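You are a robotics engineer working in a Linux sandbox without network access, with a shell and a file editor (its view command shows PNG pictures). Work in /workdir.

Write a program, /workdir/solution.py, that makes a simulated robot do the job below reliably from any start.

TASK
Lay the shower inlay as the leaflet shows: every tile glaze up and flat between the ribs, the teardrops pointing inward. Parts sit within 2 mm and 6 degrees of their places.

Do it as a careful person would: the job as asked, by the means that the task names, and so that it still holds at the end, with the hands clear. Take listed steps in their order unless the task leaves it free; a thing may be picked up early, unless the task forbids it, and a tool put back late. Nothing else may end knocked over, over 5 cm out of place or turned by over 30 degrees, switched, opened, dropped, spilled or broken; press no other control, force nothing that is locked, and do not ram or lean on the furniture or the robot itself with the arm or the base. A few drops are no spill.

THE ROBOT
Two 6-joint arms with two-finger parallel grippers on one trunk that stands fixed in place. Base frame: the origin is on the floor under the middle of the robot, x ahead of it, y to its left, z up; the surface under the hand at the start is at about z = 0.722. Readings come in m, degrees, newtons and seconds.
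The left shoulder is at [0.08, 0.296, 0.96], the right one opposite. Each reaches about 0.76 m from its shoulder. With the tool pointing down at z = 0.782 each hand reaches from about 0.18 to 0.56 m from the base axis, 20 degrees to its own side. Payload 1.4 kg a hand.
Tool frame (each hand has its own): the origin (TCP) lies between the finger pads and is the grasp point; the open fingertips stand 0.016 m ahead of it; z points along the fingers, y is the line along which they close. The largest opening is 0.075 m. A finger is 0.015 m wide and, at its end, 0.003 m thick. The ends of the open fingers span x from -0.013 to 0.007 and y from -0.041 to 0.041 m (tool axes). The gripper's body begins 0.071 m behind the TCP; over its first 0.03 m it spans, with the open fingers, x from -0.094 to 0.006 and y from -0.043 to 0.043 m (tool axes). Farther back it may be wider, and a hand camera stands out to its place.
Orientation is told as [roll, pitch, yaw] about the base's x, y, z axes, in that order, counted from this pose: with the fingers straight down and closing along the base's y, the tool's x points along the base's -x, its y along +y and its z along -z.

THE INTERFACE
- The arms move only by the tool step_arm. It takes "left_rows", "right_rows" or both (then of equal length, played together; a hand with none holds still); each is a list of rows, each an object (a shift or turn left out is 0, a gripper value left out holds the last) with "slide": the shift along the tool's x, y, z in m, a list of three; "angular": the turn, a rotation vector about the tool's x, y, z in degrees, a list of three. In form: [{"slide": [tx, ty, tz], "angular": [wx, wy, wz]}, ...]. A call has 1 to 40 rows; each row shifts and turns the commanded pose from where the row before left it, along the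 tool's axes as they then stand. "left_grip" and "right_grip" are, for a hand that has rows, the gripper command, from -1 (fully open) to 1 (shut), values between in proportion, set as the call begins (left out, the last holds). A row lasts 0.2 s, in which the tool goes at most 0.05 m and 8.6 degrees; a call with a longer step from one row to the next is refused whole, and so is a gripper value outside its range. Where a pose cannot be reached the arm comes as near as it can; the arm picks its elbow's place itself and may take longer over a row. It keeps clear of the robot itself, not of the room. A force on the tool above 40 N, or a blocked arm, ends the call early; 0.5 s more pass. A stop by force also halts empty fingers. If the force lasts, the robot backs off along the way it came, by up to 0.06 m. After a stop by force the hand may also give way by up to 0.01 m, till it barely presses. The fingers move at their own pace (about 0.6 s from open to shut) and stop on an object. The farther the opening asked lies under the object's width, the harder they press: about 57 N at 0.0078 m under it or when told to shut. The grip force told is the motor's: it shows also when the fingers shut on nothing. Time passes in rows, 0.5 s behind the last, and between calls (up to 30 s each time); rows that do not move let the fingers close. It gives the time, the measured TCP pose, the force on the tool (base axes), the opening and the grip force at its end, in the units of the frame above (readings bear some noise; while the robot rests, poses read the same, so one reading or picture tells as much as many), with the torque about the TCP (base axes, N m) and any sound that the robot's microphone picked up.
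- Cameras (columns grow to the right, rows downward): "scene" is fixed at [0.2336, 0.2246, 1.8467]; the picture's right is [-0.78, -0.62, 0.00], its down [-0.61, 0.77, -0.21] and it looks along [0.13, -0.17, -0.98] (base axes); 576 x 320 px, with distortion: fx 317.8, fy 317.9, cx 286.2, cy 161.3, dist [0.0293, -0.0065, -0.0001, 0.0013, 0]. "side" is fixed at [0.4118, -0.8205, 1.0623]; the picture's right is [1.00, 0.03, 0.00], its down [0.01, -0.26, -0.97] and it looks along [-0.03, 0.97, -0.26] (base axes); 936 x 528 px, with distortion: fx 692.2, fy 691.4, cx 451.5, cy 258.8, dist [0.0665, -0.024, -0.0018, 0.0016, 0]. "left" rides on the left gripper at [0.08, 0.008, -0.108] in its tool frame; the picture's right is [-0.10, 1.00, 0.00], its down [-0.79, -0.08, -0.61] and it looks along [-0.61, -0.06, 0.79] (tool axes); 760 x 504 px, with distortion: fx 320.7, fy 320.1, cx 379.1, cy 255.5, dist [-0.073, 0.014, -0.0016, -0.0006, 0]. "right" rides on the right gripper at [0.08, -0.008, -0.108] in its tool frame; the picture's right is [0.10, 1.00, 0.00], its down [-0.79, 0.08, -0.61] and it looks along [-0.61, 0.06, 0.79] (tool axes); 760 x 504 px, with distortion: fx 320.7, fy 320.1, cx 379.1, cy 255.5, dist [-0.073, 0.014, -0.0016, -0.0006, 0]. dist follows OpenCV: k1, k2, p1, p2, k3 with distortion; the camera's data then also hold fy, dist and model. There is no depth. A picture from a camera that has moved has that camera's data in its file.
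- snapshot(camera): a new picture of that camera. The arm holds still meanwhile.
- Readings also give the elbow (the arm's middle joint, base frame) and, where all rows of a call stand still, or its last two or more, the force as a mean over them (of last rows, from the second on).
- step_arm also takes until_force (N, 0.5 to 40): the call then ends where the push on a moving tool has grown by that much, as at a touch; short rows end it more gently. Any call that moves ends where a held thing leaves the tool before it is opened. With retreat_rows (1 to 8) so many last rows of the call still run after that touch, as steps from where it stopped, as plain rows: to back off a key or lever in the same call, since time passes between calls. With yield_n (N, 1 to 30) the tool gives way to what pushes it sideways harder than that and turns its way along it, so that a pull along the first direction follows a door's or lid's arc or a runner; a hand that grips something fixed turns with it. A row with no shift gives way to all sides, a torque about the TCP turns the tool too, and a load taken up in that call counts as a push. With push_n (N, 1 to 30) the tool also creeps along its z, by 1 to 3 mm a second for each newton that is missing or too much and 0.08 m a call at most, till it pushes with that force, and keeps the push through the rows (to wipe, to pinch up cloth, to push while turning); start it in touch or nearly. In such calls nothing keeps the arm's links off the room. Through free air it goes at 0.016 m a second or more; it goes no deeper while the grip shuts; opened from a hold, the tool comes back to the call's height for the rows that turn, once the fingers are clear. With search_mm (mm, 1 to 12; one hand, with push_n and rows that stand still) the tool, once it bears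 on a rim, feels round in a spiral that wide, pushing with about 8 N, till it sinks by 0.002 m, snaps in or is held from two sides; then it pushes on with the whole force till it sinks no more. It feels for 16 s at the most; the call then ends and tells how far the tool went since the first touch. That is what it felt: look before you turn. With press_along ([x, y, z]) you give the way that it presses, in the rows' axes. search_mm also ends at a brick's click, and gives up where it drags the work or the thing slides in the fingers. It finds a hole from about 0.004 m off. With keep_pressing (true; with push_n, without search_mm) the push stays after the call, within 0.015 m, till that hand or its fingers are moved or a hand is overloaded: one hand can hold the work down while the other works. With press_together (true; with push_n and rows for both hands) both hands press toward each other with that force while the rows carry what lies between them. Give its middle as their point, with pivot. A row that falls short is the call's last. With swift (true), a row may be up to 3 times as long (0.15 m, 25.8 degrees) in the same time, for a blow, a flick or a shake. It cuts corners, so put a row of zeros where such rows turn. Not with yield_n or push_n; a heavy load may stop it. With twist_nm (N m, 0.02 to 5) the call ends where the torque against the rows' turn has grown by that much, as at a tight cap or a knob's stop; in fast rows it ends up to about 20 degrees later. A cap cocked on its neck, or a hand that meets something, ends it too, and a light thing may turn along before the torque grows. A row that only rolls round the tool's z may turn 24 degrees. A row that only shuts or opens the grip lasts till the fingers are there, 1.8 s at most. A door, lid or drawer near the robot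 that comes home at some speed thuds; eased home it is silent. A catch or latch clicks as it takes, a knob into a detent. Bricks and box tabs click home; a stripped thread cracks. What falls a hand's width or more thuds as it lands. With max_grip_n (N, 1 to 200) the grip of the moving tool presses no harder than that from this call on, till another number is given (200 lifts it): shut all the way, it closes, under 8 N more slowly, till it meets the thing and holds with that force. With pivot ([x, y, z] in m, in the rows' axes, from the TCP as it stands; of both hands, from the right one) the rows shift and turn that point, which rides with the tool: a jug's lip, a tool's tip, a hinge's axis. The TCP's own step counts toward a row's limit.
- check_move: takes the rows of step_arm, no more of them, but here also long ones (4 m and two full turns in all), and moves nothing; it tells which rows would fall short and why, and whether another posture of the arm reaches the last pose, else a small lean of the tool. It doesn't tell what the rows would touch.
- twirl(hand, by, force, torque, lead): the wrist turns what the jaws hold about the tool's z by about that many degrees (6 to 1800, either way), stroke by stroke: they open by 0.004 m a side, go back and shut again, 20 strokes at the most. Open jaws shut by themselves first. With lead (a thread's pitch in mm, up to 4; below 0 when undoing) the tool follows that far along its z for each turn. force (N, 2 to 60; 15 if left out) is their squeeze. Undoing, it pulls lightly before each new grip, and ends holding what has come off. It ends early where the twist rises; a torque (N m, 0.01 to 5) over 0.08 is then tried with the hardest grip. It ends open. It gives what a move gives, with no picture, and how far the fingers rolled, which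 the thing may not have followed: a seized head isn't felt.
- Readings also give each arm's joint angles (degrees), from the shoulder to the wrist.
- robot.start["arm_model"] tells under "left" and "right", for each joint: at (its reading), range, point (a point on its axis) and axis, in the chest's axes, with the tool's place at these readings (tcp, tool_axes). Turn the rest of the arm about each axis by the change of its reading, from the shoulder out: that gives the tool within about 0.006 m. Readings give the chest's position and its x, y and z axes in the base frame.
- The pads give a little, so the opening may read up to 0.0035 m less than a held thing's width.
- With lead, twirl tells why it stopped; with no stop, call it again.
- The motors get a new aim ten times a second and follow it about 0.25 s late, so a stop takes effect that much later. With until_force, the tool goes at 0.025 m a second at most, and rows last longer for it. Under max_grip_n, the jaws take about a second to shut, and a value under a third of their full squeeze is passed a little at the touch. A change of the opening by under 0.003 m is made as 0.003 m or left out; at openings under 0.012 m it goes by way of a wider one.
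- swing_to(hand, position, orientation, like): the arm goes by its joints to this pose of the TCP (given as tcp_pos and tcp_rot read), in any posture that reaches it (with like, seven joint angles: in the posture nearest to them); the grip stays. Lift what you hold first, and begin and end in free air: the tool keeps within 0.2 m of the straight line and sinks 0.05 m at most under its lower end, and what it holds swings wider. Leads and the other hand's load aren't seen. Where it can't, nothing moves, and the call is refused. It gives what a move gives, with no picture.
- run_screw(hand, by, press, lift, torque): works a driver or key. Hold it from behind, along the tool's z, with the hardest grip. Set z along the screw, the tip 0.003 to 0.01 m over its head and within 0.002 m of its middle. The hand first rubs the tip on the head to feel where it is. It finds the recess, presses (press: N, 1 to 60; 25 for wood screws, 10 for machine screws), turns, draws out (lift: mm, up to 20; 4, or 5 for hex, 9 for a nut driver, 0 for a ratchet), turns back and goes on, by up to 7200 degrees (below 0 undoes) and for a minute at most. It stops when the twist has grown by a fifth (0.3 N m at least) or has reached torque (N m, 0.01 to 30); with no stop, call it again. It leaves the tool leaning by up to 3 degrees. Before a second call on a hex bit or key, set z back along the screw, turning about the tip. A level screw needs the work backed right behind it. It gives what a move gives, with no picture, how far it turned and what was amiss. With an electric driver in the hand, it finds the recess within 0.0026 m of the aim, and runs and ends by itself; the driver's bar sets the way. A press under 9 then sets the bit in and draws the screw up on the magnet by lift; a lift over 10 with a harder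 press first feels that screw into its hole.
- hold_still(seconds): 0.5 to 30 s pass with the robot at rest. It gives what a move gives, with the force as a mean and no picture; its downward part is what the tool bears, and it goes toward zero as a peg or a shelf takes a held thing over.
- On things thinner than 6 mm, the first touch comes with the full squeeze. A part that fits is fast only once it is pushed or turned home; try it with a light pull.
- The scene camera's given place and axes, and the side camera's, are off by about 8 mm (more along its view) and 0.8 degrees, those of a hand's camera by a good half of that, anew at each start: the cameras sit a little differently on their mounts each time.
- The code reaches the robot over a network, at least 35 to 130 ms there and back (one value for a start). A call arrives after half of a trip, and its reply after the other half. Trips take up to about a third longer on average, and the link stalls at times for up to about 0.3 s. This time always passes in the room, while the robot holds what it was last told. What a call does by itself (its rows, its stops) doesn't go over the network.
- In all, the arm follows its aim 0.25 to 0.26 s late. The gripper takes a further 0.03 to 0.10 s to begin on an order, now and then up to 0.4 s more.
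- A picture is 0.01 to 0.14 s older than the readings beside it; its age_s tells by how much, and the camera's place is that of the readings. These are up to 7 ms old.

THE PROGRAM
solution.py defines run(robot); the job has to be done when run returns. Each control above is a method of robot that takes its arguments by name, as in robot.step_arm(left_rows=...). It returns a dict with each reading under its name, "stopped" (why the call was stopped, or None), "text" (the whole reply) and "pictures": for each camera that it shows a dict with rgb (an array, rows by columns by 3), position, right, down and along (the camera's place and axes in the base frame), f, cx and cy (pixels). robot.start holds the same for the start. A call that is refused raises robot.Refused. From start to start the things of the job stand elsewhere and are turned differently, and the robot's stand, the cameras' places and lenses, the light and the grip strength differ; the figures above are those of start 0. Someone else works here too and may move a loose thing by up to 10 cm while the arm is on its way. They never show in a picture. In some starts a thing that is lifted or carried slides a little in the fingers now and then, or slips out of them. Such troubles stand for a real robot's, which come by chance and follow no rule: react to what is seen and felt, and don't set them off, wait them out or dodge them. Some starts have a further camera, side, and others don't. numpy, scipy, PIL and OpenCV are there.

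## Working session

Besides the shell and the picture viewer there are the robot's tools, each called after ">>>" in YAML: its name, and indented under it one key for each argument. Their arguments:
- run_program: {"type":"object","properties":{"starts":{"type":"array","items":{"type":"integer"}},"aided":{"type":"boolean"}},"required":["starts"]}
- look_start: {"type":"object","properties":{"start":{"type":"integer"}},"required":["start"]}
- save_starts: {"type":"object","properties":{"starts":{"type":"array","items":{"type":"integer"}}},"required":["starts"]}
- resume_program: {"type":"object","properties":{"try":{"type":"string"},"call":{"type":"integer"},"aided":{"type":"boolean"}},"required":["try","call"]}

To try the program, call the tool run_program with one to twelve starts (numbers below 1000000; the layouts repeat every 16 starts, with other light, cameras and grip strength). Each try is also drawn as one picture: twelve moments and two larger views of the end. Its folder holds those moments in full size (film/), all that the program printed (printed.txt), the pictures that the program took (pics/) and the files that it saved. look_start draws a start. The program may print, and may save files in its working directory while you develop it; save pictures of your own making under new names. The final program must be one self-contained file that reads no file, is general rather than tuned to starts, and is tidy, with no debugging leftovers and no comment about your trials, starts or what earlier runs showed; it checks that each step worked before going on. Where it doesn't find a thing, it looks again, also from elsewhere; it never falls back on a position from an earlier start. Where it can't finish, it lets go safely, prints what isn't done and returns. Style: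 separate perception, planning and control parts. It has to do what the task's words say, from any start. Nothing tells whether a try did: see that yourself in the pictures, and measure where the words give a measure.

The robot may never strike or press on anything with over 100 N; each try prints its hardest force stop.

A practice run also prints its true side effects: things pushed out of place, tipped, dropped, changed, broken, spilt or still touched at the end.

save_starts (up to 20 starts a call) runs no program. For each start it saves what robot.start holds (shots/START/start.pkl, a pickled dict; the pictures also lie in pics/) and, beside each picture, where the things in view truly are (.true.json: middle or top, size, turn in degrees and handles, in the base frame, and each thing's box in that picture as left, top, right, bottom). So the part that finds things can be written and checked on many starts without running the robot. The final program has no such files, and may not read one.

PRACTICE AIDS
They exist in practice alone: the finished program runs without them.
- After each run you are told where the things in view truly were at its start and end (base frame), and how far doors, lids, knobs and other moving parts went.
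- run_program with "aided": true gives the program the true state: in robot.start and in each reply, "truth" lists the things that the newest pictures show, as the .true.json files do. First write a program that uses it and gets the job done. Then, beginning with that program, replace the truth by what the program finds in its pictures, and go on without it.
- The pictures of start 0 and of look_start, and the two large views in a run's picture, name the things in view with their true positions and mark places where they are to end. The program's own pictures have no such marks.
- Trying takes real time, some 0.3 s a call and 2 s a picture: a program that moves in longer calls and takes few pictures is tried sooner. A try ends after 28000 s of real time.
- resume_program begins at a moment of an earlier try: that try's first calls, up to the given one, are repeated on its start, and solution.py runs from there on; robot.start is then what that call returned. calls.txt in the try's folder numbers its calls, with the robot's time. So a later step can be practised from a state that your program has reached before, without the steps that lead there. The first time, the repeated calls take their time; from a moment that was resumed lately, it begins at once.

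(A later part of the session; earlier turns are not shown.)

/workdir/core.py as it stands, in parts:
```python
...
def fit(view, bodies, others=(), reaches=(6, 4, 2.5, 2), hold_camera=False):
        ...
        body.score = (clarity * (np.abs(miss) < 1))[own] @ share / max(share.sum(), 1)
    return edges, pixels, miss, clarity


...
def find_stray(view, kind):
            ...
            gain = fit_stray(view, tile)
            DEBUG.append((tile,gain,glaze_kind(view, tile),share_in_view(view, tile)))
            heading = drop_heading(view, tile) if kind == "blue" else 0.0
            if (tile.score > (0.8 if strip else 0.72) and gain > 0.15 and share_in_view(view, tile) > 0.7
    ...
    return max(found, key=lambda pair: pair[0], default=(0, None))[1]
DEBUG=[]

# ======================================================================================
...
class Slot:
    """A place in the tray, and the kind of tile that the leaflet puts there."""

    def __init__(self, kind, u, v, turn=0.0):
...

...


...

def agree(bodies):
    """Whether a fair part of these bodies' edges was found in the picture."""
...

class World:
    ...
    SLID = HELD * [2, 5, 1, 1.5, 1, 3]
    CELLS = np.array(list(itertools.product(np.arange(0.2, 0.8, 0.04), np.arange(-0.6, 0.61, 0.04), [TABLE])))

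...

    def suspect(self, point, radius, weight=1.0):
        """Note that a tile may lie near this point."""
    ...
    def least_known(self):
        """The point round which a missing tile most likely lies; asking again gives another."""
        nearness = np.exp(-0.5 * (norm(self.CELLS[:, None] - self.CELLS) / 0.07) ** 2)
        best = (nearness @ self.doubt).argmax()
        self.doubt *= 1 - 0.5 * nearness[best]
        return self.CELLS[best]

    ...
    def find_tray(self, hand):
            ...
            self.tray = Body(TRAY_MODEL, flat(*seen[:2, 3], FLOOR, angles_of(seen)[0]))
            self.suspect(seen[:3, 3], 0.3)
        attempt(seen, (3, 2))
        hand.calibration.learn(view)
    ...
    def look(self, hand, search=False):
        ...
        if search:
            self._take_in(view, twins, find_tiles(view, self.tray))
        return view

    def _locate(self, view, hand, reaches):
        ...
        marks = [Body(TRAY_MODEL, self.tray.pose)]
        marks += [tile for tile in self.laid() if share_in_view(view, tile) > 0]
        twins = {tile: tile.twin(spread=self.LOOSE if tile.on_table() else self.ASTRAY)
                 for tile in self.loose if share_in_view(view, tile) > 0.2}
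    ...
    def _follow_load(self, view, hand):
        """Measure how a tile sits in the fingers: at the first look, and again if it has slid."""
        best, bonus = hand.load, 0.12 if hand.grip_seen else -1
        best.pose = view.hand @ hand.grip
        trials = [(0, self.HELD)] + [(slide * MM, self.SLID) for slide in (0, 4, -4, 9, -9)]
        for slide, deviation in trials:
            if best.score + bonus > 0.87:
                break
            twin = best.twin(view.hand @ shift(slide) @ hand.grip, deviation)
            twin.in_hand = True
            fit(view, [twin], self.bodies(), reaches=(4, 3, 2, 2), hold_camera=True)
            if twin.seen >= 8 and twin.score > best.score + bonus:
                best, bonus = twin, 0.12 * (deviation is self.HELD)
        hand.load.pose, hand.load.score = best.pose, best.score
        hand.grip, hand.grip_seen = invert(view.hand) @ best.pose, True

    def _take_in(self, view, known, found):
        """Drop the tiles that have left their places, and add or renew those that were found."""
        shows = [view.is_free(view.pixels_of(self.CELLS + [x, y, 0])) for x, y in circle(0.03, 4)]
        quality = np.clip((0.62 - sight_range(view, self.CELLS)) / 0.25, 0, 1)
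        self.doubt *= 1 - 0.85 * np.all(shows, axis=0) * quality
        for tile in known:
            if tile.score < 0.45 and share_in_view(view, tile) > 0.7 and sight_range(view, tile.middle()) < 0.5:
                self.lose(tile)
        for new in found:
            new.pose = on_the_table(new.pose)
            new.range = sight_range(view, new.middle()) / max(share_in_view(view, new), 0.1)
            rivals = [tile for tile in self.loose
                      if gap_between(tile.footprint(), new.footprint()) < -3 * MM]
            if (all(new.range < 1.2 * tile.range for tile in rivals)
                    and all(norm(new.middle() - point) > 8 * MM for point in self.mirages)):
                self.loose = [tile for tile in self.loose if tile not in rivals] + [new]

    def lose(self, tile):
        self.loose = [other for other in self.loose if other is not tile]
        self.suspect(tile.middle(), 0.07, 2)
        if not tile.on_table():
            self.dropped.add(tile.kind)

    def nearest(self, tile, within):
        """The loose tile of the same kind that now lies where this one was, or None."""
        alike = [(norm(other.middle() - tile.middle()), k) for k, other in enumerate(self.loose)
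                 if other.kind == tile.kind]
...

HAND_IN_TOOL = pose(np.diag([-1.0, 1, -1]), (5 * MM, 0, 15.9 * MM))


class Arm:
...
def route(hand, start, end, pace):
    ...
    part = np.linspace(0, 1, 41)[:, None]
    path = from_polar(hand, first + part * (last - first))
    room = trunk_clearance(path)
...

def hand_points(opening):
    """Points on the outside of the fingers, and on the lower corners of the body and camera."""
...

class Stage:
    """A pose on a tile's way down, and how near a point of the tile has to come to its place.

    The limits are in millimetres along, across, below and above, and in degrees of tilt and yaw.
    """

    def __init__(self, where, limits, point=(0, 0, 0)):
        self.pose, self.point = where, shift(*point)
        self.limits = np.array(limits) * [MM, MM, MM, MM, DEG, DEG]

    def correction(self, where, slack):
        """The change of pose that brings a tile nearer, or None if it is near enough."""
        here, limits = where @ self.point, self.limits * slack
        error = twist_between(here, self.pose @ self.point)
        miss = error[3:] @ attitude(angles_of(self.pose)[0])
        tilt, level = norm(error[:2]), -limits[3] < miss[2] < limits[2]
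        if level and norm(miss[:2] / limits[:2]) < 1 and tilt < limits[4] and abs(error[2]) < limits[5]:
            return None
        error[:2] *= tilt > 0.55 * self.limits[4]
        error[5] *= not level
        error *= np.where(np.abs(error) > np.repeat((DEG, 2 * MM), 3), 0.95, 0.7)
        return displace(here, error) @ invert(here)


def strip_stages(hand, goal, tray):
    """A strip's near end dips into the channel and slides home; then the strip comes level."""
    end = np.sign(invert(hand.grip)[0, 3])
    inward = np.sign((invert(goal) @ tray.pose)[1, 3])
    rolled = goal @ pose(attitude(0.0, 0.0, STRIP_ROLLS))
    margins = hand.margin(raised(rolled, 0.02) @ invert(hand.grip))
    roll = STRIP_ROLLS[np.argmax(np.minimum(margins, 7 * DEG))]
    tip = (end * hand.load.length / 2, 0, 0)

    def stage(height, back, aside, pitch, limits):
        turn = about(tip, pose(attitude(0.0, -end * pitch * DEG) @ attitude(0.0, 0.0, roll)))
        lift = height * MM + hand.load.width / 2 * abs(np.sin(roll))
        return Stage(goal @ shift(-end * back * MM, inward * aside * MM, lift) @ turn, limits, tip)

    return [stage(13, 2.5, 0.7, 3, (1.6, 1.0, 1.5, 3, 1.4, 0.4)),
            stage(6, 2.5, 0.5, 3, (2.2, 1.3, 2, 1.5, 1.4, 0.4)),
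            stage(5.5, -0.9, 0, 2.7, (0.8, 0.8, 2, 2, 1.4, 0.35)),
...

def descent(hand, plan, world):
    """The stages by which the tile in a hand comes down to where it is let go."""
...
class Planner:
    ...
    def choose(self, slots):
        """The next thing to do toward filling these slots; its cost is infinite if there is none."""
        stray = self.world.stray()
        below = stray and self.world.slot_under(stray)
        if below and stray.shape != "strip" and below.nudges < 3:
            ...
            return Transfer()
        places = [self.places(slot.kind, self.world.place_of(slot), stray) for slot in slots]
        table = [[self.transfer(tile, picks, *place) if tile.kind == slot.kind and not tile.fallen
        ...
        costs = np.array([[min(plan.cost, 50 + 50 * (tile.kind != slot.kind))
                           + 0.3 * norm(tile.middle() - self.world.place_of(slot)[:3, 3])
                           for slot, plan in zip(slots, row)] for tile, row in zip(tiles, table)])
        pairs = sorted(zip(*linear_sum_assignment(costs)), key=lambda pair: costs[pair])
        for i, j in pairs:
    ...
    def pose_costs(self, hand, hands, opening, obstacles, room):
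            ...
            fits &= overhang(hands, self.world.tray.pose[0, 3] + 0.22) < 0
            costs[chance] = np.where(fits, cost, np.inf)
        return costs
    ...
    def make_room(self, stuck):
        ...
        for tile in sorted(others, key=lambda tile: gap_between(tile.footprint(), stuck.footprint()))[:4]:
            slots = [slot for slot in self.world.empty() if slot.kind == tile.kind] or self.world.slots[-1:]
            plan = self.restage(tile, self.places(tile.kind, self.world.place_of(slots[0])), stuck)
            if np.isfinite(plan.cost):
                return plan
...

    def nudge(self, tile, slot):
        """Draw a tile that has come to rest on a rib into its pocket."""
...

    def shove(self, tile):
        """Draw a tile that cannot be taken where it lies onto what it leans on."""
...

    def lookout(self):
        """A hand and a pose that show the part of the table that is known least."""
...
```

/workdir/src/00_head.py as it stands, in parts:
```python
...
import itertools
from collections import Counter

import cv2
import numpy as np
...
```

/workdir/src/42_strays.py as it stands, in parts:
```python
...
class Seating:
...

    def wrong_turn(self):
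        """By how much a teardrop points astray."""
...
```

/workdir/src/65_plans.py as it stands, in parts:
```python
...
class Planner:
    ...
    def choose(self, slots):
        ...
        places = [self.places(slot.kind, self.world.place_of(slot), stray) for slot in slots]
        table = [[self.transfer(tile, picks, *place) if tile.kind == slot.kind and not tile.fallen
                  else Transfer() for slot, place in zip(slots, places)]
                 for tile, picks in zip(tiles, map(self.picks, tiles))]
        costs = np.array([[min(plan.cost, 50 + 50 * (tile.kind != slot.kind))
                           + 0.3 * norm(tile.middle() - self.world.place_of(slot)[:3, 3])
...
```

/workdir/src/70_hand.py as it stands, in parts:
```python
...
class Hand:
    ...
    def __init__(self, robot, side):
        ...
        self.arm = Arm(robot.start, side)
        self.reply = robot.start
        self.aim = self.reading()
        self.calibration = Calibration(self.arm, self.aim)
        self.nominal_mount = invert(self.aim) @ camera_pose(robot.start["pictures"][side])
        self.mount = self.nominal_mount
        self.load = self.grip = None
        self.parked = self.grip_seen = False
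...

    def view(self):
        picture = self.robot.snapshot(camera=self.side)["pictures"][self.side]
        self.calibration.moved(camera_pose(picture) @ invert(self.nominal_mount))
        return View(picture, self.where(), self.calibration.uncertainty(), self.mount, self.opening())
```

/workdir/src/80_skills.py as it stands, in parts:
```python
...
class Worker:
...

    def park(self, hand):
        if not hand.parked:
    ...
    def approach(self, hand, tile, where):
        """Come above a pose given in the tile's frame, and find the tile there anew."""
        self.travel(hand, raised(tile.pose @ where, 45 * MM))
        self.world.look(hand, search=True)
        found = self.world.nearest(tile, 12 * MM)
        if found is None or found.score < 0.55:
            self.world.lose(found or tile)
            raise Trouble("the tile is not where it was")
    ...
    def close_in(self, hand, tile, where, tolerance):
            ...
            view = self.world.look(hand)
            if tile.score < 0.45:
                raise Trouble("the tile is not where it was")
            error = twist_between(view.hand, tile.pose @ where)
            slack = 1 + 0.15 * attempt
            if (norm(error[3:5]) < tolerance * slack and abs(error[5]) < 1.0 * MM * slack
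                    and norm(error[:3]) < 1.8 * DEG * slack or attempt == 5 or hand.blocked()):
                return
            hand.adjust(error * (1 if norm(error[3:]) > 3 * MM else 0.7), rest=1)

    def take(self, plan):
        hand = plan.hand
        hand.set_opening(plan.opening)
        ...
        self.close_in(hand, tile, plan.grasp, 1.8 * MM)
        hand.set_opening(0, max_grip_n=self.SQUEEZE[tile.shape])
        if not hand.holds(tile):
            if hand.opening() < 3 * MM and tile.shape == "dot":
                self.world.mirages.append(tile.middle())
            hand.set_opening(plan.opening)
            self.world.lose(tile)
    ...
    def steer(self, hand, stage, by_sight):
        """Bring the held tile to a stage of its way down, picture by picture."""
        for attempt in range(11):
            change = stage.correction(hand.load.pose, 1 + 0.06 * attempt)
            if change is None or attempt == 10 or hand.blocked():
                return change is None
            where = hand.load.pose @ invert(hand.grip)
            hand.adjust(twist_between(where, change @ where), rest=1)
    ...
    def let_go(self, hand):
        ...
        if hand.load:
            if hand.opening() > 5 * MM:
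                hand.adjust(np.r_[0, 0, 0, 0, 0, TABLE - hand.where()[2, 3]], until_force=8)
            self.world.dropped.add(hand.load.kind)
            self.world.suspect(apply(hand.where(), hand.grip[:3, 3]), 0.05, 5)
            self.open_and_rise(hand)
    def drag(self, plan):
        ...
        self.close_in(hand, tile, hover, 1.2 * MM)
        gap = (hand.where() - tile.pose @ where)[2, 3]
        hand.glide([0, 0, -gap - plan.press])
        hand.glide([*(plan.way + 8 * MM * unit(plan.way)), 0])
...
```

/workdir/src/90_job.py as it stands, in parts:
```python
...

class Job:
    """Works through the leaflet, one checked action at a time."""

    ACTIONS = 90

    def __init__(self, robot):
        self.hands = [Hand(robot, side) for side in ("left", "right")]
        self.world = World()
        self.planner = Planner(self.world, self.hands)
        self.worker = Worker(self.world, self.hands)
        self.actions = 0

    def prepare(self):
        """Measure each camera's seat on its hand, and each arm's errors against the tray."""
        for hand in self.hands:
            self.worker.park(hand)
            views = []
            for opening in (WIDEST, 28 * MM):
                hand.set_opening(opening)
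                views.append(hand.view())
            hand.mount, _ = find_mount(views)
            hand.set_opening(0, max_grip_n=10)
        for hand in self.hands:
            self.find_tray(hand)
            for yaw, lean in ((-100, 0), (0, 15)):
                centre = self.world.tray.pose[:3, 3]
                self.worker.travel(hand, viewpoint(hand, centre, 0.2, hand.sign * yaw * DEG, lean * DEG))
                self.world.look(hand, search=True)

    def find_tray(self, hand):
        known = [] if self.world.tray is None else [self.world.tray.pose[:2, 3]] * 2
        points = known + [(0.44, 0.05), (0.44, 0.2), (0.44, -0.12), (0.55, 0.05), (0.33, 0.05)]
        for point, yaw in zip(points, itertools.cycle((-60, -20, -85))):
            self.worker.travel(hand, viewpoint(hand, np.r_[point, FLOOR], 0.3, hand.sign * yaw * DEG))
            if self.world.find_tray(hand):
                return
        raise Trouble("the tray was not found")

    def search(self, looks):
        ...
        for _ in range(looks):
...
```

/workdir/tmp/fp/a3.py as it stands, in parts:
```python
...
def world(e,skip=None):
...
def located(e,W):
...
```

```bash
cd /workdir; cp -r src src_018; cat w9.py; grep -n "viewpoint\|trunk_clearance\|overhang\|\.filled\|\.dropped\|\.margin(" src/*.py | cut -c1-150
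```

```text
from w1 import *
def layout(run):
    W=World()
    for l in open(f'runs/{run}/log.txt'):
        f=l.split()
        if f and f[0]=='LOOSE': W.loose.append(Tile(f[1],flat(float(f[2]),float(f[3]),TABLE,float(f[4])*DEG)))
        if f and f[0]=='TRAY': W.tray=Body(TRAY_MODEL,flat(float(f[1]),float(f[2]),FLOOR,float(f[3])*DEG));break
    return W
if __name__=='__main__':
    for run in sys.argv[1:]: print(run);simulate(layout(run),mk(),False)
src/45_world.py:10:        self.filled, self.nudges = False, 0
src/45_world.py:63:        self.dropped = set()
src/45_world.py:69:        return [slot for slot in self.slots if not slot.filled]
src/45_world.py:103:        return [Tile(slot.kind, self.place_of(slot), self.LAID) for slot in self.slots if slot.filled]
src/45_world.py:215:            self.dropped.add(tile.kind)
src/60_paths.py:2:# Planning: ways and viewpoints
src/60_paths.py:25:    room = trunk_clearance(path)
src/60_paths.py:27:    margins = np.clip(hand.margin(path[[0, -1]]), 0, 6 * DEG)
src/60_paths.py:43:def viewpoint(hand, point, distance, yaw, lean=0.0):
src/60_paths.py:52:    cost += 30 * np.maximum(8 * DEG - hand.margin(hands), 0)
src/60_paths.py:54:    cost += 100 * np.maximum(0.01 - trunk_clearance(hands), 0)
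src/60_paths.py:58:def trunk_clearance(hands):
src/60_paths.py:90:def overhang(hands, free_till):
src/65_plans.py:97:    margins = hand.margin(raised(rolled, 0.02) @ invert(hand.grip))
src/65_plans.py:210:            margin = np.minimum(hand.margin(hands), hand.margin(raised(hands, 0.04)) + 3 * DEG)
src/65_plans.py:211:            gap, trunk = clearance(hands, hand_points(opening), obstacles), trunk_clearance(hands)
src/65_plans.py:216:            fits &= overhang(hands, self.world.tray.pose[0, 3] + 0.22) < 0
src/65_plans.py:396:        return hand, viewpoint(hand, point, 0.29, yaw, -5 * DEG)
src/70_hand.py:47:        return self.arm.margin(self.calibration.to_read(hands))
src/80_skills.py:122:            self.world.dropped.add(hand.load.kind)
src/90_job.py:31:                self.worker.travel(hand, viewpoint(hand, centre, 0.2, hand.sign * yaw * DEG, lean * DEG))
src/90_job.py:38:            self.worker.travel(hand, viewpoint(hand, np.r_[point, FLOOR], 0.3, hand.sign * yaw * DEG))
src/90_job.py:83:        slot.filled = False
src/90_job.py:88:                self.worker.travel(hand, viewpoint(hand, place[:3, 3], 0.19, yaw))
src/90_job.py:99:            world.dropped.add(slot.kind)
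src/90_job.py:104:            slot.filled = True
src/90_job.py:108:        while failures < 8 and self.actions < self.ACTIONS and not all(slot.filled for slot in step):
src/90_job.py:113:                plan = self.planner.choose([slot for slot in step if not slot.filled])
```

```bash
cd /workdir; cat w1.py; ls runs | tr '\n' ' '; python - <<'EOF'
import json,glob
for s in range(16):
    d=json.load(open(glob.glob(f'shots/{s}/pics/*scene.true.json')[0]))
    if s==0: print(str(d)[:300])
EOF
```

```text
from core import *
import pickle,time,sys
np.set_printoptions(suppress=True,linewidth=200,precision=2)
class R: pass
def mk(st=0):
    r=R();r.start=pickle.load(open(f'shots/{st}/start.pkl','rb'));return [Hand(r,s) for s in('left','right')]
def ang(T): return angles_of(T)/DEG
L0="""green 0.58 0.02 -71
blue 0.61 0.22 -149
green 0.6 0.4 -103
black 0.36 0.48 25
yellow 0.37 0.54 19
yellow 0.28 0.49 47
blue 0.3 0.32 90
white 0.38 0.43 -2
white 0.5 0.35 2
white 0.46 0.42 11
red 0.26 0.41 31
black 0.35 -0.24 -20
black 0.28 -0.24 7
red 0.56 -0.14 1
black 0.55 -0.25 41
blue 0.29 -0.14 15
blue 0.41 -0.14 -172
white 0.4 -0.06 1
white 0.48 -0.04 -1
white 0.29 -0.02 11"""
def simulate(W,H,verbose=True):
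    PL=Planner(W,H);tt=0
    for step in W.steps:
        n=0
        while not all(s.filled for s in step) and n<12:
            n+=1;t0=time.time();p=PL.choose([s for s in step if not s.filled]);dt=time.time()-t0;tt+=dt
            if not np.isfinite(p.cost): print('NO PLAN',[str(s) for s in step if not s.filled],[t.pose[:2,3] for t in W.loose if t.kind==step[0].kind],round(dt,1));break
            if isinstance(p,Drag):
                spot=apply(invert(p.tile.pose),p.contact[:3,3]);t=p.tile
                for k in range(10): t=dragged(t,spot,p.way/10)
                print('  drag',p.tile.kind,p.hand.side,f'{p.cost:.2f}',p.tile.pose[:2,3],ang(p.tile.pose)[0].round(),'spot',spot/MM,'att',ang(p.contact),'way',p.way/MM,'->',t.pose[:2,3],ang(t.pose)[0].round(),f'{dt:.1f}s')
                W.loose.remove(p.tile);W.loose.append(t)
            else:
                if verbose or p.cost>3 or not p.slot or p.tile.shape=='strip': print('  take',p.tile.kind,p.hand.side,f'{p.cost:.2f}',p.tile.pose[:2,3],'grasp',ang(p.grasp),(p.grasp[:3,3]/MM).round(1),round(p.opening/MM,1),'slot' if p.slot else 'TABLE',p.goal[:2,3],f'{dt:.1f}s')
                W.loose.remove(p.tile)
                if p.slot: p.slot.filled=True
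                else: W.loose.append(Tile(p.tile.kind,p.goal))
    print('total',round(tt,1))
if __name__=='__main__':
    H=mk();W=World();W.tray=Body(TRAY_MODEL,flat(.4,.14,FLOOR,0))
    for l in L0.split('\n'):
        k,x,y,a=l.split();W.loose.append(Tile(k,flat(float(x),float(y),TABLE,float(a)*DEG)))
    simulate(W,H)
002_start1 003_start0 004_start0 005_start0 006_start1 006_start12 006_start2 006_start29 006_start3 006_start5 007_start0 007_start10 007_start13 007_start5 007_start6 007_start7 008_start0 008_start2 009_start2 010_start14 010_start2 010_start5 010_start8 011_start2 011_start5 011_start8 012_start1 012_start10 012_start13 012_start6 012_start8 013_start6 014_start6 015_start6 016_start13 016_start6 016_start8 017_start0 017_start1 017_start11 017_start3 017_start6 017_start9 018_start9 {'time_s': 0.0, 'things': [{'name': 'teardrop tile', 'centre': [0.288, -0.143, 0.727], 'size': [0.054, 0.054, 0.01], 'yaw': 15.0, 'tilt': 0, 'foot_top_z': [0.722, 0.732], 'box': [330, 136, 346, 152]}, {'name': 'white octagon tile', 'centre': [0.486, -0.044, 0.727], 'size': [0.054, 0.054, 0.01], 'yaw
```

View /workdir/start0/pics/000_side.png

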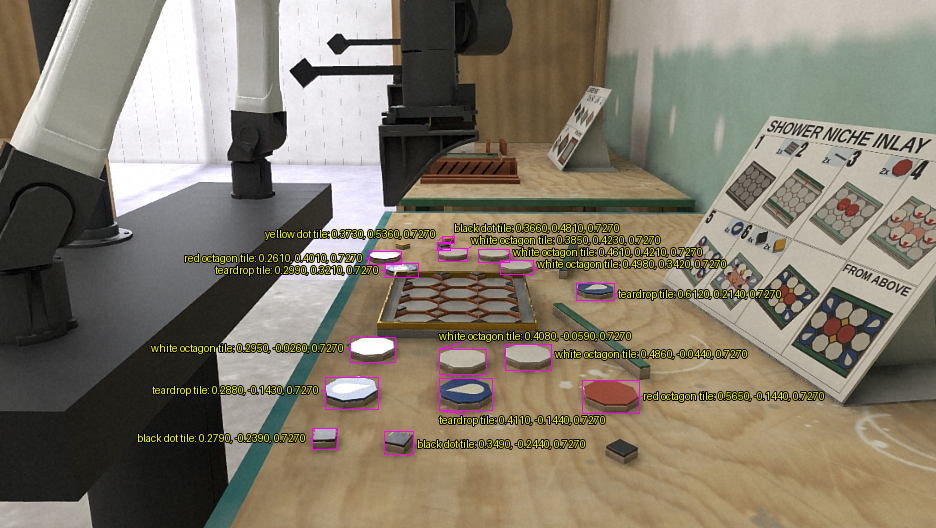

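```bash
cd /workdir; cat > e1.py <<'EOF'
from ed import *
# ---------------- paths
cut('60_paths.py','''    path = from_polar(hand, first + part''','''    bulge =''','''    path = hand.calibration.to_read(from_polar(hand, first + part * (last - first)))
    room = trunk_clearance(path)
    path[:, 0, 3] += np.maximum(np.minimum(np.interp(part[:, 0], (0, 1), room[[0, -1]]), 0.02) - room, 0)
    margins = np.clip(hand.arm.margin(path[[0, -1]]), 0, 6 * DEG)
''')
cut('60_paths.py','def viewpoint(','def hand_points(','''def viewpoint(hand, point, distance, yaw, lean, farthest):
    """A pose within reach, near this yaw and lean, that shows the point clear of the fingers."""
    options = np.array(list(itertools.product(
        np.arange(-180, 180, 15), np.arange(-20, 51, 10), np.arange(-30, 31, 10)))) * DEG
    turns = attitude(yaw + options[:, 0], *options[:, 1:].T)
    gaze = np.array([np.sin(15 * DEG), 0, -np.cos(15 * DEG)])
    hands = pose(turns, point - turns @ (hand.mount[:3, 3] + distance * gaze))
    hands[:, 0, 3] -= np.maximum(jut(hands) - farthest, 0)
    sights = point - (hands @ hand.mount)[:, :3, 3]
    slant, astray = (np.arccos(np.minimum((unit(sights) * way).sum(1), 1)) for way in ((0, 0, -1), turns @ gaze))
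    readings = hand.calibration.to_read(hands)
    cost = slant + astray + 0.25 * np.abs(options[:, 0]) + 0.8 * np.abs(options[:, 1] - lean)
    cost += 30 * np.maximum(8 * DEG - hand.arm.margin(readings), 0)
    cost += 100 * np.maximum(TABLE + 0.05 - hands[:, 2, 3], 0)
    cost += 100 * np.maximum(0.015 - trunk_clearance(readings), 0)
    return hands[cost.argmin()]


def trunk_clearance(readings):
    """How far the balls round the gripper and its camera stay from the beam that bears the arms."""
    balls = np.array([[-79, 0, 137, 26], [28, 0, 78, 70], [83, 34, 77, 34], [83, -34, 77, 34]]) * MM
    centres = balls[:, :3] @ readings[..., :3, :3].swapaxes(-1, -2) + readings[..., None, :3, 3]
    beyond = np.abs(centres) - BEAM
    return (norm(np.maximum(beyond, 0)) + np.minimum(beyond.max(-1), 0) - balls[:, 3]).min(-1)


''')
cut('60_paths.py','def overhang(',None,'''def jut(hands):
    """How far ahead the gripper comes, measured along the slope of the leaflet behind the tiles."""
    parts = np.array([[0, 0, 0], [99, 43, 85], [99, -43, 85], [0, 43, 85], [0, -43, 85], [-92, 0, 108]]) * MM
    points = parts @ hands[..., :3, :3].swapaxes(-1, -2) + hands[..., None, :3, 3]
    return (points[..., 0] - 0.55 * (points[..., 2] - TABLE)).max(-1)


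''')
sub('50_kinematics.py','''15.9 * MM))
''','''15.9 * MM))
BEAM = np.array([0.16, 0.428, 0.855])
''')
# ---------------- world
sub('45_world.py','''    """A place in the tray, and the kind of tile that the leaflet puts there."""
''','''    """A place in the tray, the kind of tile that the leaflet puts there, and the tile that it has.

    Its state is "empty", "unsure" (not looked at since the tile was touched), "perched" (the
    tile rests on a rib) or "seated".
    """
''')
sub('45_world.py','''        self.filled, self.nudges = False, 0
''','''        self.tile, self.state = None, "empty"
        self.nudges = self.failures = 0
''')
cut('45_world.py','''    CELLS = np.array''','''    def suspect(''','''    CELLS = np.array([(x, y, TABLE) for x in np.arange(0.2, 0.8, 0.04) for y in np.arange(-0.6, 0.61, 0.04)])
    NUDGES = 4

    def __init__(self):
        self.tray, self.loose, self.mirages = None, [], []
        self.handled = set()
        self.steps = leaflet_steps()
        self.slots = [slot for step in self.steps for slot in step]
        self.doubt = np.zeros(len(self.CELLS))

    def having(self, state):
        return [slot for slot in self.slots if slot.state == state]

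    def missing(self):
        """The kinds of which fewer tiles are known than slots are left."""
        wanted = Counter(slot.kind for slot in self.having("empty"))
        return set(wanted - Counter(tile.kind for tile in self.loose))

    def stray(self):
        """The topmost of the wanted tiles that lie on the tray or on something else, or None."""
        kinds = [slot.kind for slot in self.having("empty")]
        strays = [tile for tile in self.loose if tile.kind in kinds and not tile.on_table()]
        return max(strays, key=Tile.top, default=None)

    def farthest(self):
        """The table is free of other things up to this far ahead."""
        return 0.56 if self.tray is None else self.tray.pose[0, 3] + 0.22

    def expect(self, slot):
        """Note that a tile should now sit in this slot."""
        slot.tile, slot.state = Tile(slot.kind, self.place_of(slot)), "unsure"

    def judge(self, slot, seating):
        """Note what the pictures have shown of a slot."""
        tile, turn = seating.likeliest(), seating.wrong_turn()
        seated = tile is seating.seated[0]
        if seating.is_there() and not turn and (seated or slot.nudges < self.NUDGES):
            slot.tile, slot.state = tile, "seated" if seated else "perched"
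            return
        slot.tile, slot.state = None, "empty"
        slot.failures += 1
        if seating.is_there():
            self.loose.append(tile.twin(tile.pose @ flat(0, 0, 0, turn)))
        else:
            self.suspect(tile.middle(), 0.05, 5)

    def _add_stray(self, tile):
        """A tile that has only just missed a slot of its kind is perched there; any other is loose."""
        period = 2 * np.pi / (1 if tile.kind == "blue" else SYMMETRY[tile.shape])
        for slot in self.having("empty"):
            offset = invert(self.place_of(slot)) @ tile.pose
            turn = angles_of(offset)[0]
            miss = norm(offset[:2, 3]) + abs(wrap(turn, period)) * tile.length / 2
            if slot.kind == tile.kind and miss < 8 * MM and slot.nudges < self.NUDGES and not tile.fallen:
                slot.tile = tile.twin(tile.pose @ flat(0, 0, 0, wrap(turn, period) - turn))
                slot.state = "perched"
                return
        self.loose.append(tile)

''')
sub('45_world.py','''        return [Tile(slot.kind, self.place_of(slot), self.LAID) for slot in self.slots if slot.filled]
''','''        return [slot.tile for slot in self.slots if slot.tile]
''')
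sub('45_world.py','''            self.suspect(seen[:3, 3], 0.3)
''','''            self.suspect(seen[:3, 3], 0.3)
''')
sub('45_world.py','''        marks += [tile for tile in self.laid() if share_in_view(view, tile) > 0]
''','''        marks += [slot.tile.twin(spread=self.LAID if slot.state == "seated" else self.ASTRAY)
                  for slot in self.slots if slot.tile and share_in_view(view, slot.tile) > 0]
''')
sub('45_world.py','''            self._take_in(view, twins, find_tiles(view, self.tray))
''','''            self._take_in(view, twins)
''')
cut('45_world.py','''        best, bonus = hand.load,''','''    def nearest(''','''        best, bonus = hand.load, 0.12 if hand.grip_seen else -1
        best.pose = view.hand @ hand.grip
        trials = [(0, self.HELD)] + [(slide * MM, self.SLID) for slide in (0, 4, -4, 9, -9)]
        for slide, deviation in trials:
            if best.score + bonus > 0.87:
                break
            twin = self._fit_load(view, best.twin(view.hand @ shift(slide) @ hand.grip, deviation))
            if twin.seen >= 8 and twin.score > best.score + bonus:
                best, bonus = twin, 0.12 * (deviation is self.HELD)
        slide = slide_to_end(view, best) if best.shape == "strip" else None
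        if slide and 2 * MM < abs(slide) < 30 * MM:
            best = self._fit_load(view, best.twin(best.pose @ shift(slide), self.HELD))
        hand.load.pose, hand.load.score = best.pose, best.score
        hand.grip, hand.grip_seen = invert(view.hand) @ best.pose, True

    def _fit_load(self, view, tile):
        tile.in_hand = True
        fit(view, [tile], self.bodies(), reaches=(4, 3, 2, 2), hold_camera=True)
        return tile

    def _take_in(self, view, twins):
        """Drop the tiles that have left their places, and add or renew those that the view shows."""
        shows = [view.is_free(view.pixels_of(self.CELLS + [x, y, 0])) for x, y in circle(0.03, 4)]
        quality = np.clip((0.62 - sight_range(view, self.CELLS)) / 0.25, 0, 1)
        self.doubt *= 1 - 0.85 * np.all(shows, axis=0) * quality
        for tile, twin in twins.items():
            covered = tile.on_table() and (self.missing() & self.handled or self._under_stray(tile))
            if (tile.score < 0.45 and share_in_view(view, tile) > 0.7
                    and sight_range(view, tile.middle()) < 0.5 and not covered):
                self.lose(tile)
                view.bodies.remove(twin)
        for new in find_tiles(view, self.tray):
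            new.pose = on_the_table(new.pose)
            new.range = sight_range(view, new.middle()) / max(share_in_view(view, new), 0.1)
            rivals = [tile for tile in self.loose if overlap(tile, new)]
            if all(new.range < 1.2 * tile.range and tile.on_table() for tile in rivals) and self._real(new):
                self.loose = [tile for tile in self.loose if tile not in rivals] + [new]
                view.bodies = [body for body in view.bodies if body not in map(twins.get, rivals)] + [new]
        for kind in self.missing() & self.handled if view.sure else ():
            stray = find_stray(view, kind)
            if stray and self._real(stray):
                self._add_stray(stray)

    def _under_stray(self, tile):
        return any(overlap(tile, other) for other in self.loose if not other.on_table())

    def _real(self, tile):
        """Whether a find is neither the tape along the table's edge nor where the fingers met nothing."""
        on_edge = tile.shape == "strip" and tile.footprint()[:, 0].max() < self.tray.pose[0, 3] - 0.12
        return not on_edge and all(norm(tile.middle() - point) > 8 * MM for point in self.mirages)

    def lose(self, tile):
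        self.loose = [other for other in self.loose if other is not tile]
        self.suspect(tile.middle(), 0.07, 2)

''')
sub('45_world.py','''def agree(bodies):''','''def overlap(one, other):
    return gap_between(one.footprint(), other.footprint()) < -3 * MM


def agree(bodies):''')
sub('42_strays.py','''            DEBUG.append((tile,gain,glaze_kind(view, tile),share_in_view(view, tile)))
''','')
sub('42_strays.py','''DEBUG=[]
''','''
''')
sub('30_vision.py','''    return edges, pixels, miss, clarity
''','')
# ---------------- plans
cut('65_plans.py','class Stage:','def descent(','''class Stage:
    """A pose on a tile's way down, and how near a point of the tile has to come to its place.

    The limits are in millimetres along, across, below and above, and in degrees of tilt and yaw.
    A stage may begin with a push that brings the tile home against the rim.
    """

    def __init__(self, where, limits, point=(0, 0, 0), push=None):
        self.pose, self.point, self.push = where, shift(*point), push
        self.limits = np.array(limits) * [MM, MM, MM, MM, DEG, DEG]

    def correction(self, where, slack):
        """The change of pose that brings a tile nearer, or None if it is near enough."""
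        here, limits = where @ self.point, self.limits * slack
        error = twist_between(here, self.pose @ self.point)
        axes = attitude(angles_of(self.pose)[0])
        miss = error[3:] @ axes
        if self.push is not None and abs(miss[0]) < limits[0]:
            miss[0] = 0
        tilt, level = norm(error[:2]), -limits[3] < miss[2] < limits[2]
        if level and norm(miss[:2] / limits[:2]) < 1 and tilt < limits[4] and abs(error[2]) < limits[5]:
            return None
        error[:2] *= tilt > 0.55 * self.limits[4]
        error[3:] = axes @ (miss * [1, 1, not level])
        error *= np.where(np.abs(error) > np.repeat((DEG, 2 * MM), 3), 0.95, 0.7)
        return displace(here, error) @ invert(here)


def strip_stages(hand, goal, tray):
    """A strip's near end dips into the channel and slides home; then the strip comes level."""
    end = np.sign(invert(hand.grip)[0, 3])
    inward = np.sign((invert(goal) @ tray.pose)[1, 3])
    rolled = goal @ pose(attitude(0.0, 0.0, STRIP_ROLLS))
    margins = hand.margin(raised(rolled, 0.02) @ invert(hand.grip))
    roll = STRIP_ROLLS[np.argmax(np.minimum(margins, 7 * DEG))]
    tip = (end * hand.load.length / 2, 0, 0)

    def stage(height, back, aside, pitch, limits, push=None):
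        turn = about(tip, pose(attitude(0.0, -end * pitch * DEG) @ attitude(0.0, 0.0, roll)))
        lift = height * MM + hand.load.width / 2 * abs(np.sin(roll))
        push = None if push is None else end * push * MM * goal[:3, 0]
        return Stage(goal @ shift(-end * back * MM, inward * aside * MM, lift) @ turn, limits, tip, push)

    return [stage(13, 4, 0.6, 4, (2, 1.0, 1.5, 3, 1.4, 0.4)),
            stage(3, 4, 0.2, 4, (3, 1.3, 2, 1.5, 1.4, 0.4)),
            stage(3, -0.7, 0, 3.5, (1.5, 1.3, 2.5, 2, 1.6, 0.35), push=9),
            stage(1.2, -0.7, 0, 0, (2, 1.3, 1.5, 1.4, 1.2, 0.5), push=0)]


''')
cut('65_plans.py','''        stray = self.world.stray()
        below''','''        places = [self.places(slot.kind''','''        for slot in self.world.having("perched"):
            plan = self.nudge(slot)
            if np.isfinite(plan.cost):
                return plan
        stray, kinds = self.world.stray(), [slot.kind for slot in slots if slot.state == "empty"]
        tiles = [stray] if stray else [tile for tile in self.world.loose if tile.kind in kinds]
        slots = [slot for slot in self.world.having("empty") if slot.kind in [tile.kind for tile in tiles]]
        if not slots:
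            return Transfer()
''')
sub('65_plans.py','''                           + 0.3 * norm(tile.middle() - self.world.place_of(slot)[:3, 3])
''','''                           + 0.3 * norm(tile.middle() - self.world.place_of(slot)[:3, 3])
                           + 10 * min(slot.failures, 3)
''')
cut('65_plans.py','''            margin = np.minimum(hand.margin(hands)''','''            costs[chance] =''','''            readings = hand.calibration.to_read(hands)
            margin = np.minimum(hand.arm.margin(readings), hand.arm.margin(raised(readings, 0.04)) + 3 * DEG)
            gap, trunk = clearance(hands, hand_points(opening), obstacles), trunk_clearance(readings)
            cost = (np.maximum(1 - margin / (20 * DEG), 0) ** 2 * 1.5 + np.maximum(0.02 - trunk, 0) * 100
                    + np.maximum(room + 2 * MM - gap, 0) / (4 * MM)
                    + self.whim * self.random.random(len(hands)))
            fits = (margin > 3 * DEG) & (gap > room) & (trunk > 3 * MM)
            fits &= jut(hands) < np.maximum(self.world.farthest(), hands[:, 0, 3] + 0.03)
''')
sub('65_plans.py','''self.world.empty() if slot.kind == tile.kind] or self.world.slots[-1:]
            plan = self.restage(tile, self.places(tile.kind, self.world.place_of(slots[0])), stuck)
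''','''self.world.slots if slot.kind == tile.kind]
            slot = min(slots, key=lambda slot: slot.state != "empty")
            plan = self.restage(tile, self.places(tile.kind, self.world.place_of(slot)), stuck)
''')
cut('65_plans.py','''    def nudge(''','''    def shove(''','''    def nudge(self, slot):
        """Draw a tile that has come to rest on a rib into its pocket, by a spot that has far to go."""
        tile = slot.tile
        spots = circle(0.2, 16) * [tile.length, tile.width]
        points = carry_outline(tile.pose, spots)
        ways = carry_outline(self.world.place_of(slot), spots) - points
        best = np.argmax(norm(ways) - 0.2 * ((points - tile.pose[:2, 3]) * unit(ways)).sum(1))
        plan = self.contact(tile, np.r_[spots[best], tile.height], ways[best] + 2 * MM * unit(ways[best]))
        plan.slot, plan.press = slot, (2.5 + slot.nudges) * MM
        return plan

''')
cut('65_plans.py','''    def lookout(''',None,'''    def viewpoint(self, hand, point, distance, yaw, lean=0.0):
        return viewpoint(hand, point, distance, yaw, lean, self.world.farthest())

    def lookout(self):
        """A hand and a pose that show the part of the table that is known least."""
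        point = self.world.least_known()
        hand = min(self.hands, key=lambda hand: norm(point[:2] - hand.arm.base[:2]) + 0.08 * hand.parked)
        out = point[:2] - hand.arm.base[:2]
        yaw = np.arctan2(out[1], out[0]) + self.random.uniform(-70, 70) * DEG
        distance = self.random.uniform(0.2, 0.26) if self.world.handled else 0.29
        return hand, self.viewpoint(hand, point, distance, yaw, -5 * DEG)


''')
sub('45_world.py','''        nearness = np.exp(-0.5 * (norm(self.CELLS[:, None] - self.CELLS) / 0.07) ** 2)
        best = (nearness @ self.doubt).argmax()
''','''        nearness = np.exp(-0.5 * (norm(self.CELLS[:, None] - self.CELLS) / 0.07) ** 2)
        self.doubt *= np.abs(self.CELLS[:, 0] - self.tray.pose[0, 3] - 0.05) < 0.21
        best = (nearness @ self.doubt).argmax()
''')
EOF
python e1.py; python build.py; grep -n "def lookout" -A12 core.py | head -3
```

```text
2024:    def lookout(self):
2025-        """A hand and a pose that show the part of the table that is known least."""
2026-        point = self.world.least_known()
```

```bash
cd /workdir; cat > e2.py <<'EOF'
from ed import *
sub('65_plans.py','''        table = [[self.transfer(tile, picks, *place) if tile.kind == slot.kind and not tile.fallen
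                  else Transfer() for slot, place in zip(slots, places)]
''','''        table = [[self.transfer(tile, picks, *place)
                  if tile.kind == slot.kind and tile.kind in kinds and not tile.fallen
                  else Transfer() for slot, place in zip(slots, places)]
''')
# ---------------- hand
sub('70_hand.py','''        self.reply = robot.start
        self.aim = self.reading()
        self.calibration = Calibration(self.arm, self.aim)
        self.nominal_mount = invert(self.aim) @ camera_pose(robot.start["pictures"][side])
        self.mount = self.nominal_mount
''','''        self.wait()
        self.aim = self.reading()
        self.calibration = Calibration(self.arm, self.aim)
        self.mount = self.nominal_mount = invert(self.aim) @ camera_pose(self._picture())
''')
sub('70_hand.py','''    def view(self):
        picture = self.robot.snapshot(camera=self.side)["pictures"][self.side]
''','''    def clock(self):
        return self.reply["t"]

    def _picture(self):
        return self.robot.snapshot(camera=self.side)["pictures"][self.side]

    def view(self):
        picture = self._picture()
''')
# ---------------- skills
sub('80_skills.py','''        self.travel(hand, raised(tile.pose @ where, 45 * MM))
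        self.world.look(hand, search=True)
''','''        self.travel(hand, raised(tile.pose @ where, 45 * MM))
        self.world.look(hand, search=True)
        if tile in self.world.laid():
            return tile
''')
sub('80_skills.py','''            if tile.score < 0.45:
                raise Trouble("the tile is not where it was")
            error =''','''            if tile in self.world.loose and tile.score < 0.45:
                raise Trouble("the tile is not where it was")
            error =''')
sub('80_skills.py','''                    and norm(error[:3]) < 1.8 * DEG * slack or attempt == 5 or hand.blocked()):
                return
            hand.adjust(error * (1 if norm(error[3:]) > 3 * MM else 0.7), rest=1)
''','''                    and norm(error[:3]) < 1.8 * DEG * slack or attempt == 5 or hand.blocked()):
                break
            hand.adjust(error * (1 if norm(error[3:]) > 3 * MM else 0.7), rest=1)
        if norm(error[3:5]) > 6 * MM or abs(error[5]) > 4.5 * MM:
            raise Trouble("the fingers did not come to the tile")
''')
sub('80_skills.py','''        hand.set_opening(0, max_grip_n=self.SQUEEZE[tile.shape])
        if not hand.holds(tile):
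            if hand.opening() < 3 * MM and tile.shape == "dot":
''','''        hand.set_opening(0, max_grip_n=self.SQUEEZE[tile.shape])
        self.world.handled.add(tile.kind)
        if not hand.holds(tile):
            if hand.opening() < 3 * MM and tile.shape == "dot" and tile.on_table():
''')
sub('80_skills.py','''        for attempt in range(11):
            change = stage.correction(hand.load.pose, 1 + 0.06 * attempt)
            if change is None or attempt == 10 or hand.blocked():
                return change is None
''','''        if stage.push is not None and stage.push.any():
            hand.glide(stage.push)
            self.watch_load(hand)
        for attempt in range(11):
            change = stage.correction(hand.load.pose, 1 + 0.06 * attempt)
            if change is None or attempt == 10 or hand.blocked():
                return change is None or not by_sight
''')
sub('80_skills.py','''            if hand.opening() > 5 * MM:
                hand.adjust(np.r_[0, 0, 0, 0, 0, TABLE - hand.where()[2, 3]], until_force=8)
            self.world.dropped.add(hand.load.kind)
''','''            if hand.opening() > 5 * MM:
                hand.adjust(np.r_[0, 0, 0, 0, 0, TABLE - hand.where()[2, 3]], until_force=8)
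''')
sub('80_skills.py','''        gap = (hand.where() - tile.pose @ where)[2, 3]
''','''        self.world.handled.add(tile.kind)
        gap = (hand.where() - tile.pose @ where)[2, 3]
''')
# ---------------- job
cut('90_job.py','class Job:',None,'''class Job:
    """Works through the leaflet, one checked action at a time."""

    SECONDS = 5000

    def __init__(self, robot):
        self.hands = [Hand(robot, side) for side in ("left", "right")]
        self.world = World()
        self.planner = Planner(self.world, self.hands)
        self.worker = Worker(self.world, self.hands)

    def go_to_see(self, hand, point, distance, yaw, lean=0):
        self.worker.travel(hand, self.planner.viewpoint(hand, point, distance, yaw * DEG, lean * DEG))

    def measure_mount(self, hand):
        """Find the camera's seat on its hand from the fingers, against other backgrounds if need be."""
        self.worker.park(hand)
        results = []
        while len(results) < 3 and all(score < 0.6 for _, score in results):
            if results:
                hand.move(shift(0.04, -hand.sign * 0.06, -0.02) @ hand.where())
            views = []
            for opening in (WIDEST, 28 * MM):
                hand.set_opening(opening)
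                views.append(hand.view())
            results.append(find_mount(views))
        hand.mount, _ = max(results, key=lambda result: result[1])
        hand.set_opening(0, max_grip_n=10)

    def find_tray(self, hand):
        known = [] if self.world.tray is None else [self.world.tray.pose[:2, 3]] * 2
        points = known + [(0.44, 0.05), (0.44, 0.2), (0.44, -0.12), (0.55, 0.05), (0.33, 0.05)] * 2
        for point, yaw in zip(points, itertools.cycle((-60, -20, -85))):
            with suppress(Trouble):
                self.go_to_see(hand, np.r_[point, FLOOR], 0.3, hand.sign * yaw)
                if self.world.find_tray(hand):
                    return
        raise Trouble("the tray was not found")

    def prepare(self):
        """Measure each camera's seat, and each arm's errors against the tray; then find the tiles."""
        for hand in self.hands:
            self.measure_mount(hand)
        for hand in self.hands:
            self.find_tray(hand)
            for yaw, lean in ((-100, 0), (0, 15)):
                with suppress(Trouble):
                    self.go_to_see(hand, self.world.tray.pose[:3, 3], 0.2, hand.sign * yaw, lean)
                    self.world.look(hand, search=True)
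        self.search(24)

    def search(self, looks):
        """Look round, each time from elsewhere, till every tile is accounted for."""
        for _ in range(looks):
            if self.world.missing():
                with suppress(Trouble):
                    hand, where = self.planner.lookout()
                    self.worker.travel(hand, where)
                    self.world.look(hand, search=True)

    def carry(self, plan):
        """Take a tile and set it down; if it will not go where it should, put it aside."""
        hand = plan.hand
        self.worker.take(plan)
        for attempt in range(5):
            try:
                self.worker.set_down(plan)
                return plan
            except Trouble:
                hand.wait()
                if attempt == 4 or not hand.load or not hand.holds(hand.load):
                    raise
            if attempt >= 2:
                if plan.slot:
                    plan.slot.failures += 1
                plan = min((self.planner.aside(hand), plan), key=lambda plan: not np.isfinite(plan.cost))

    def act(self, plan):
        if isinstance(plan, Transfer):
            plan = self.carry(plan)
        elif plan.slot:
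            plan.slot.nudges += 1
            plan.slot.state = "unsure"
            self.worker.drag(plan)
        else:
            self.world.lose(self.worker.drag(plan))
        if plan.slot:
            plan.slot.nudges *= isinstance(plan, Drag)
            self.check(plan.hand, plan.slot, (0, 100, -100))
        else:
            self.world.suspect(plan.end.middle(), 0.05, 3)
            self.world.look(plan.hand, search=True)

    def check(self, hand, slot, turns):
        """See whether a tile sits in its slot; unless that is plain, turn the hand and look again."""
        self.world.expect(slot)
        seating = Seating(slot.kind, slot.tile.pose, self.world.bodies())
        for turn in turns:
            if turn:
                self.go_to_see(hand, slot.tile.middle(), 0.19, angles_of(hand.where())[0] / DEG + turn)
            seating.weigh(self.world.look(hand))
            if seating.is_plain():
                break
        self.world.judge(slot, seating)

    def advance(self, step):
        for slot in self.world.having("unsure"):
            self.check(self.worker.active(), slot, (30, 100, -100))
        self.search(6)
        if not all(slot.state == "seated" for slot in step):
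            plan = self.planner.choose(step)
            if not np.isfinite(plan.cost):
                raise Trouble("no tile can be had")
            self.act(plan)

    def complete(self, step):
        failures = 0
        while failures < 10 and self.has_time() and not all(slot.state == "seated" for slot in step):
            self.planner.whim = 0.7 * failures
            try:
                self.advance(step)
                failures = 0
            except Trouble:
                failures += 1
                self.let_go()

    def inspect(self):
        """Look over the whole inlay from two sides, and mark the tiles that need a closer look."""
        hand, slots = self.worker.active(), self.world.having("seated")
        seatings = [Seating(slot.kind, slot.tile.pose, self.world.bodies()) for slot in slots]
        for yaw in (-90, 0):
            self.go_to_see(hand, self.world.tray.pose[:3, 3], 0.21, hand.sign * yaw)
            view = self.world.look(hand)
            for seating in seatings:
                seating.weigh(view)
        for slot, seating in zip(slots, seatings):
            if not seating.is_there() or seating.lead() < -0.05:
                slot.state = "unsure"

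    def has_time(self):
        return max(hand.clock() for hand in self.hands) < self.SECONDS

    def let_go(self):
        for hand in self.hands:
            with suppress(Trouble):
                self.worker.let_go(hand)

    def work(self):
        self.prepare()
        for step in self.world.steps:
            self.complete(step)
        with suppress(Trouble):
            self.inspect()
        for step in self.world.steps:
            self.complete(step)

    def finish(self):
        """Leave the hands empty and clear, and tell what is not done."""
        self.let_go()
        for hand in self.hands:
            with suppress(Trouble):
                self.worker.park(hand)
        undone = [slot for slot in self.world.slots if slot.state != "seated"]
        for slot in undone:
            print(f"Not done: {slot} ({slot.state}).")
        if not undone:
            print("The inlay is laid.")


def run(robot):
    job = Job(robot)
    try:
        job.work()
    except Trouble as trouble:
        print(f"Stopped: {trouble}.")
    finally:
        job.finish()
''')
sub('00_head.py','''from collections import Counter
''','''from collections import Counter
from contextlib import suppress
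''')
sub('80_skills.py','''    def park(self, hand):''','''    def active(self):
        return min(self.hands, key=lambda hand: hand.parked)

    def park(self, hand):''')
sub('42_strays.py','''    def wrong_turn(self):''','''    def is_plain(self):
        return self.is_there() and self.lead() > 0.15 and not self.wrong_turn()

    def wrong_turn(self):''')
EOF
python e2.py; python build.py; python - <<'EOF'
s=open('/workdir/w1.py').read()
s=s.replace("not all(s.filled for s in step)","not all(s.state=='seated' for s in step)").replace("PL.choose([s for s in step if not s.filled])","PL.choose(step)").replace("if not s.filled]","if s.state!='seated']").replace("p.slot.filled=True","W.expect(p.slot);p.slot.state='seated'").replace("if p.slot: W.expect(p.slot);p.slot.state='seated'\n                else:","if p.slot: W.expect(p.slot);p.slot.state='seated'\n                else:")
s=s.replace("r=R();r.start=pickle.load(open(f'shots/{st}/start.pkl','rb'));","r=R();r.start=pickle.load(open(f'shots/{st}/start.pkl','rb'));r.hold_still=r.snapshot=lambda **k:r.start;")
open('/workdir/w1.py','w').write(s)
s=open('/workdir/a3.py').read()
s=s.replace("s.filled=f and i!=skip","(W.expect(s),setattr(s,'state','seated')) if f and i!=skip else None").replace("[t for t in W.laid() if","[t.twin(spread=W.LAID) for t in W.laid() if")
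open('/workdir/a3.py','w').write(s)
EOF
(python w9.py 017_start9 017_start3 012_start8 > tmp/o0 2>&1 &  python w9.py 017_start1 017_start11 012_start13 > tmp/o1 2>&1; wait); cat tmp/o0 tmp/o1 | cut -c1-170
```

```text
017_start9
  take green right 0.81 [ 0.52 -0.23] grasp [-0. -5.  0.] [-51.3   0.    9.5] 27.2 slot [0.25 0.05] 0.2s
  take green left 1.05 [0.54 0.3 ] grasp [180. -10.   0.] [52.  -0.   9.5] 27.2 slot [0.44 0.05] 0.1s
  take black right 3.62 [ 0.22 -0.32] grasp [ -0. -15.   0.] [-4.5  0.   6.8] 33.8 slot [0.31 0.11] 0.0s
total 2.2
017_start3
  take green left 0.85 [0.53 0.31] grasp [-0. -5.  0.] [-51.3   0.    9.5] 27.2 slot [ 0.25 -0.01] 0.2s
  take green right 1.64 [ 0.61 -0.18] grasp [180.   5.  -8.] [49.3  0.1  8.5] 27.2 slot [ 0.44 -0.01] 0.1s
  drag black right 3.71 [ 0.19 -0.39] 25.0 spot [ 2.94 -0.2  11.35] att [-48.46 -10.   -30.  ] way [43.3 25. ] -> [ 0.24 -0.37] 34.0 1.9s
total 4.1
012_start8
  take green right 5.48 [ 0.69 -0.1 ] grasp [180.  35. -15.] [89.9  0.5  7.5] 27.2 TABLE [ 0.52 -0.35] 5.9s
  take green right 0.99 [ 0.52 -0.35] grasp [180.  -0.   0.] [50.6 -0.   9.5] 27.2 slot [0.41 0.07] 0.1s
  drag green left 9.21 [0.72 0.15] 87.0 spot [ -0.85 -11.99  17.74] att [-117.42   -0.     40.  ] way [-90.   0.] -> [0.63 0.15] 84.0 3.5s
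  take green left 5.30 [0.63 0.15] grasp [180.  10.  15.] [63.2 -0.5  7.5] 27.2 slot [0.6  0.07] 5.4s
total 16.5
017_start1
  take green left 4.54 [0.68 0.25] grasp [ 0. -5. 26.] [-51.3   0.5   8.5] 27.2 slot [0.41 0.06] 7.4s
  drag green right 12.36 [ 0.73 -0.03] 64.0 spot [-98.95  -2.09  17.35] att [-88.95  -0.    30.  ] way [-45.   -77.94] -> [ 0.69 -0.11] 62.0 6.0s
  take green right 8.53 [ 0.69 -0.11] grasp [ -0.  20. -15.] [-91.7  -0.5   7.5] 27.2 slot [0.59 0.05] 4.9s
total 19.7
017_start11
  take green right 5.62 [ 0.68 -0.26] grasp [ -0.  20. -15.] [-76.7  -0.5   7.5] 27.2 slot [ 0.59 -0.07] 6.4s
  take green left 4.16 [0.72 0.28] grasp [-0. 35. -8.] [-74.9  -0.1   8.5] 27.2 TABLE [0.53 0.38] 6.7s
  take green left 0.71 [0.53 0.38] grasp [180.  -5.   0.] [51.3 -0.   9.5] 27.2 slot [ 0.4  -0.06] 0.1s
total 14.8
012_start13
  take green left 3.53 [0.66 0.16] grasp [-0. -0. 21.] [-50.6   0.9   7.1] 27.2 slot [0.39 0.  ] 0.1s
  take green left 4.76 [0.43 0.67] grasp [-0. 10.  0.] [-63.2   0.    9.5] 27.2 slot [0.58 0.  ] 4.7s
total 6.4
```

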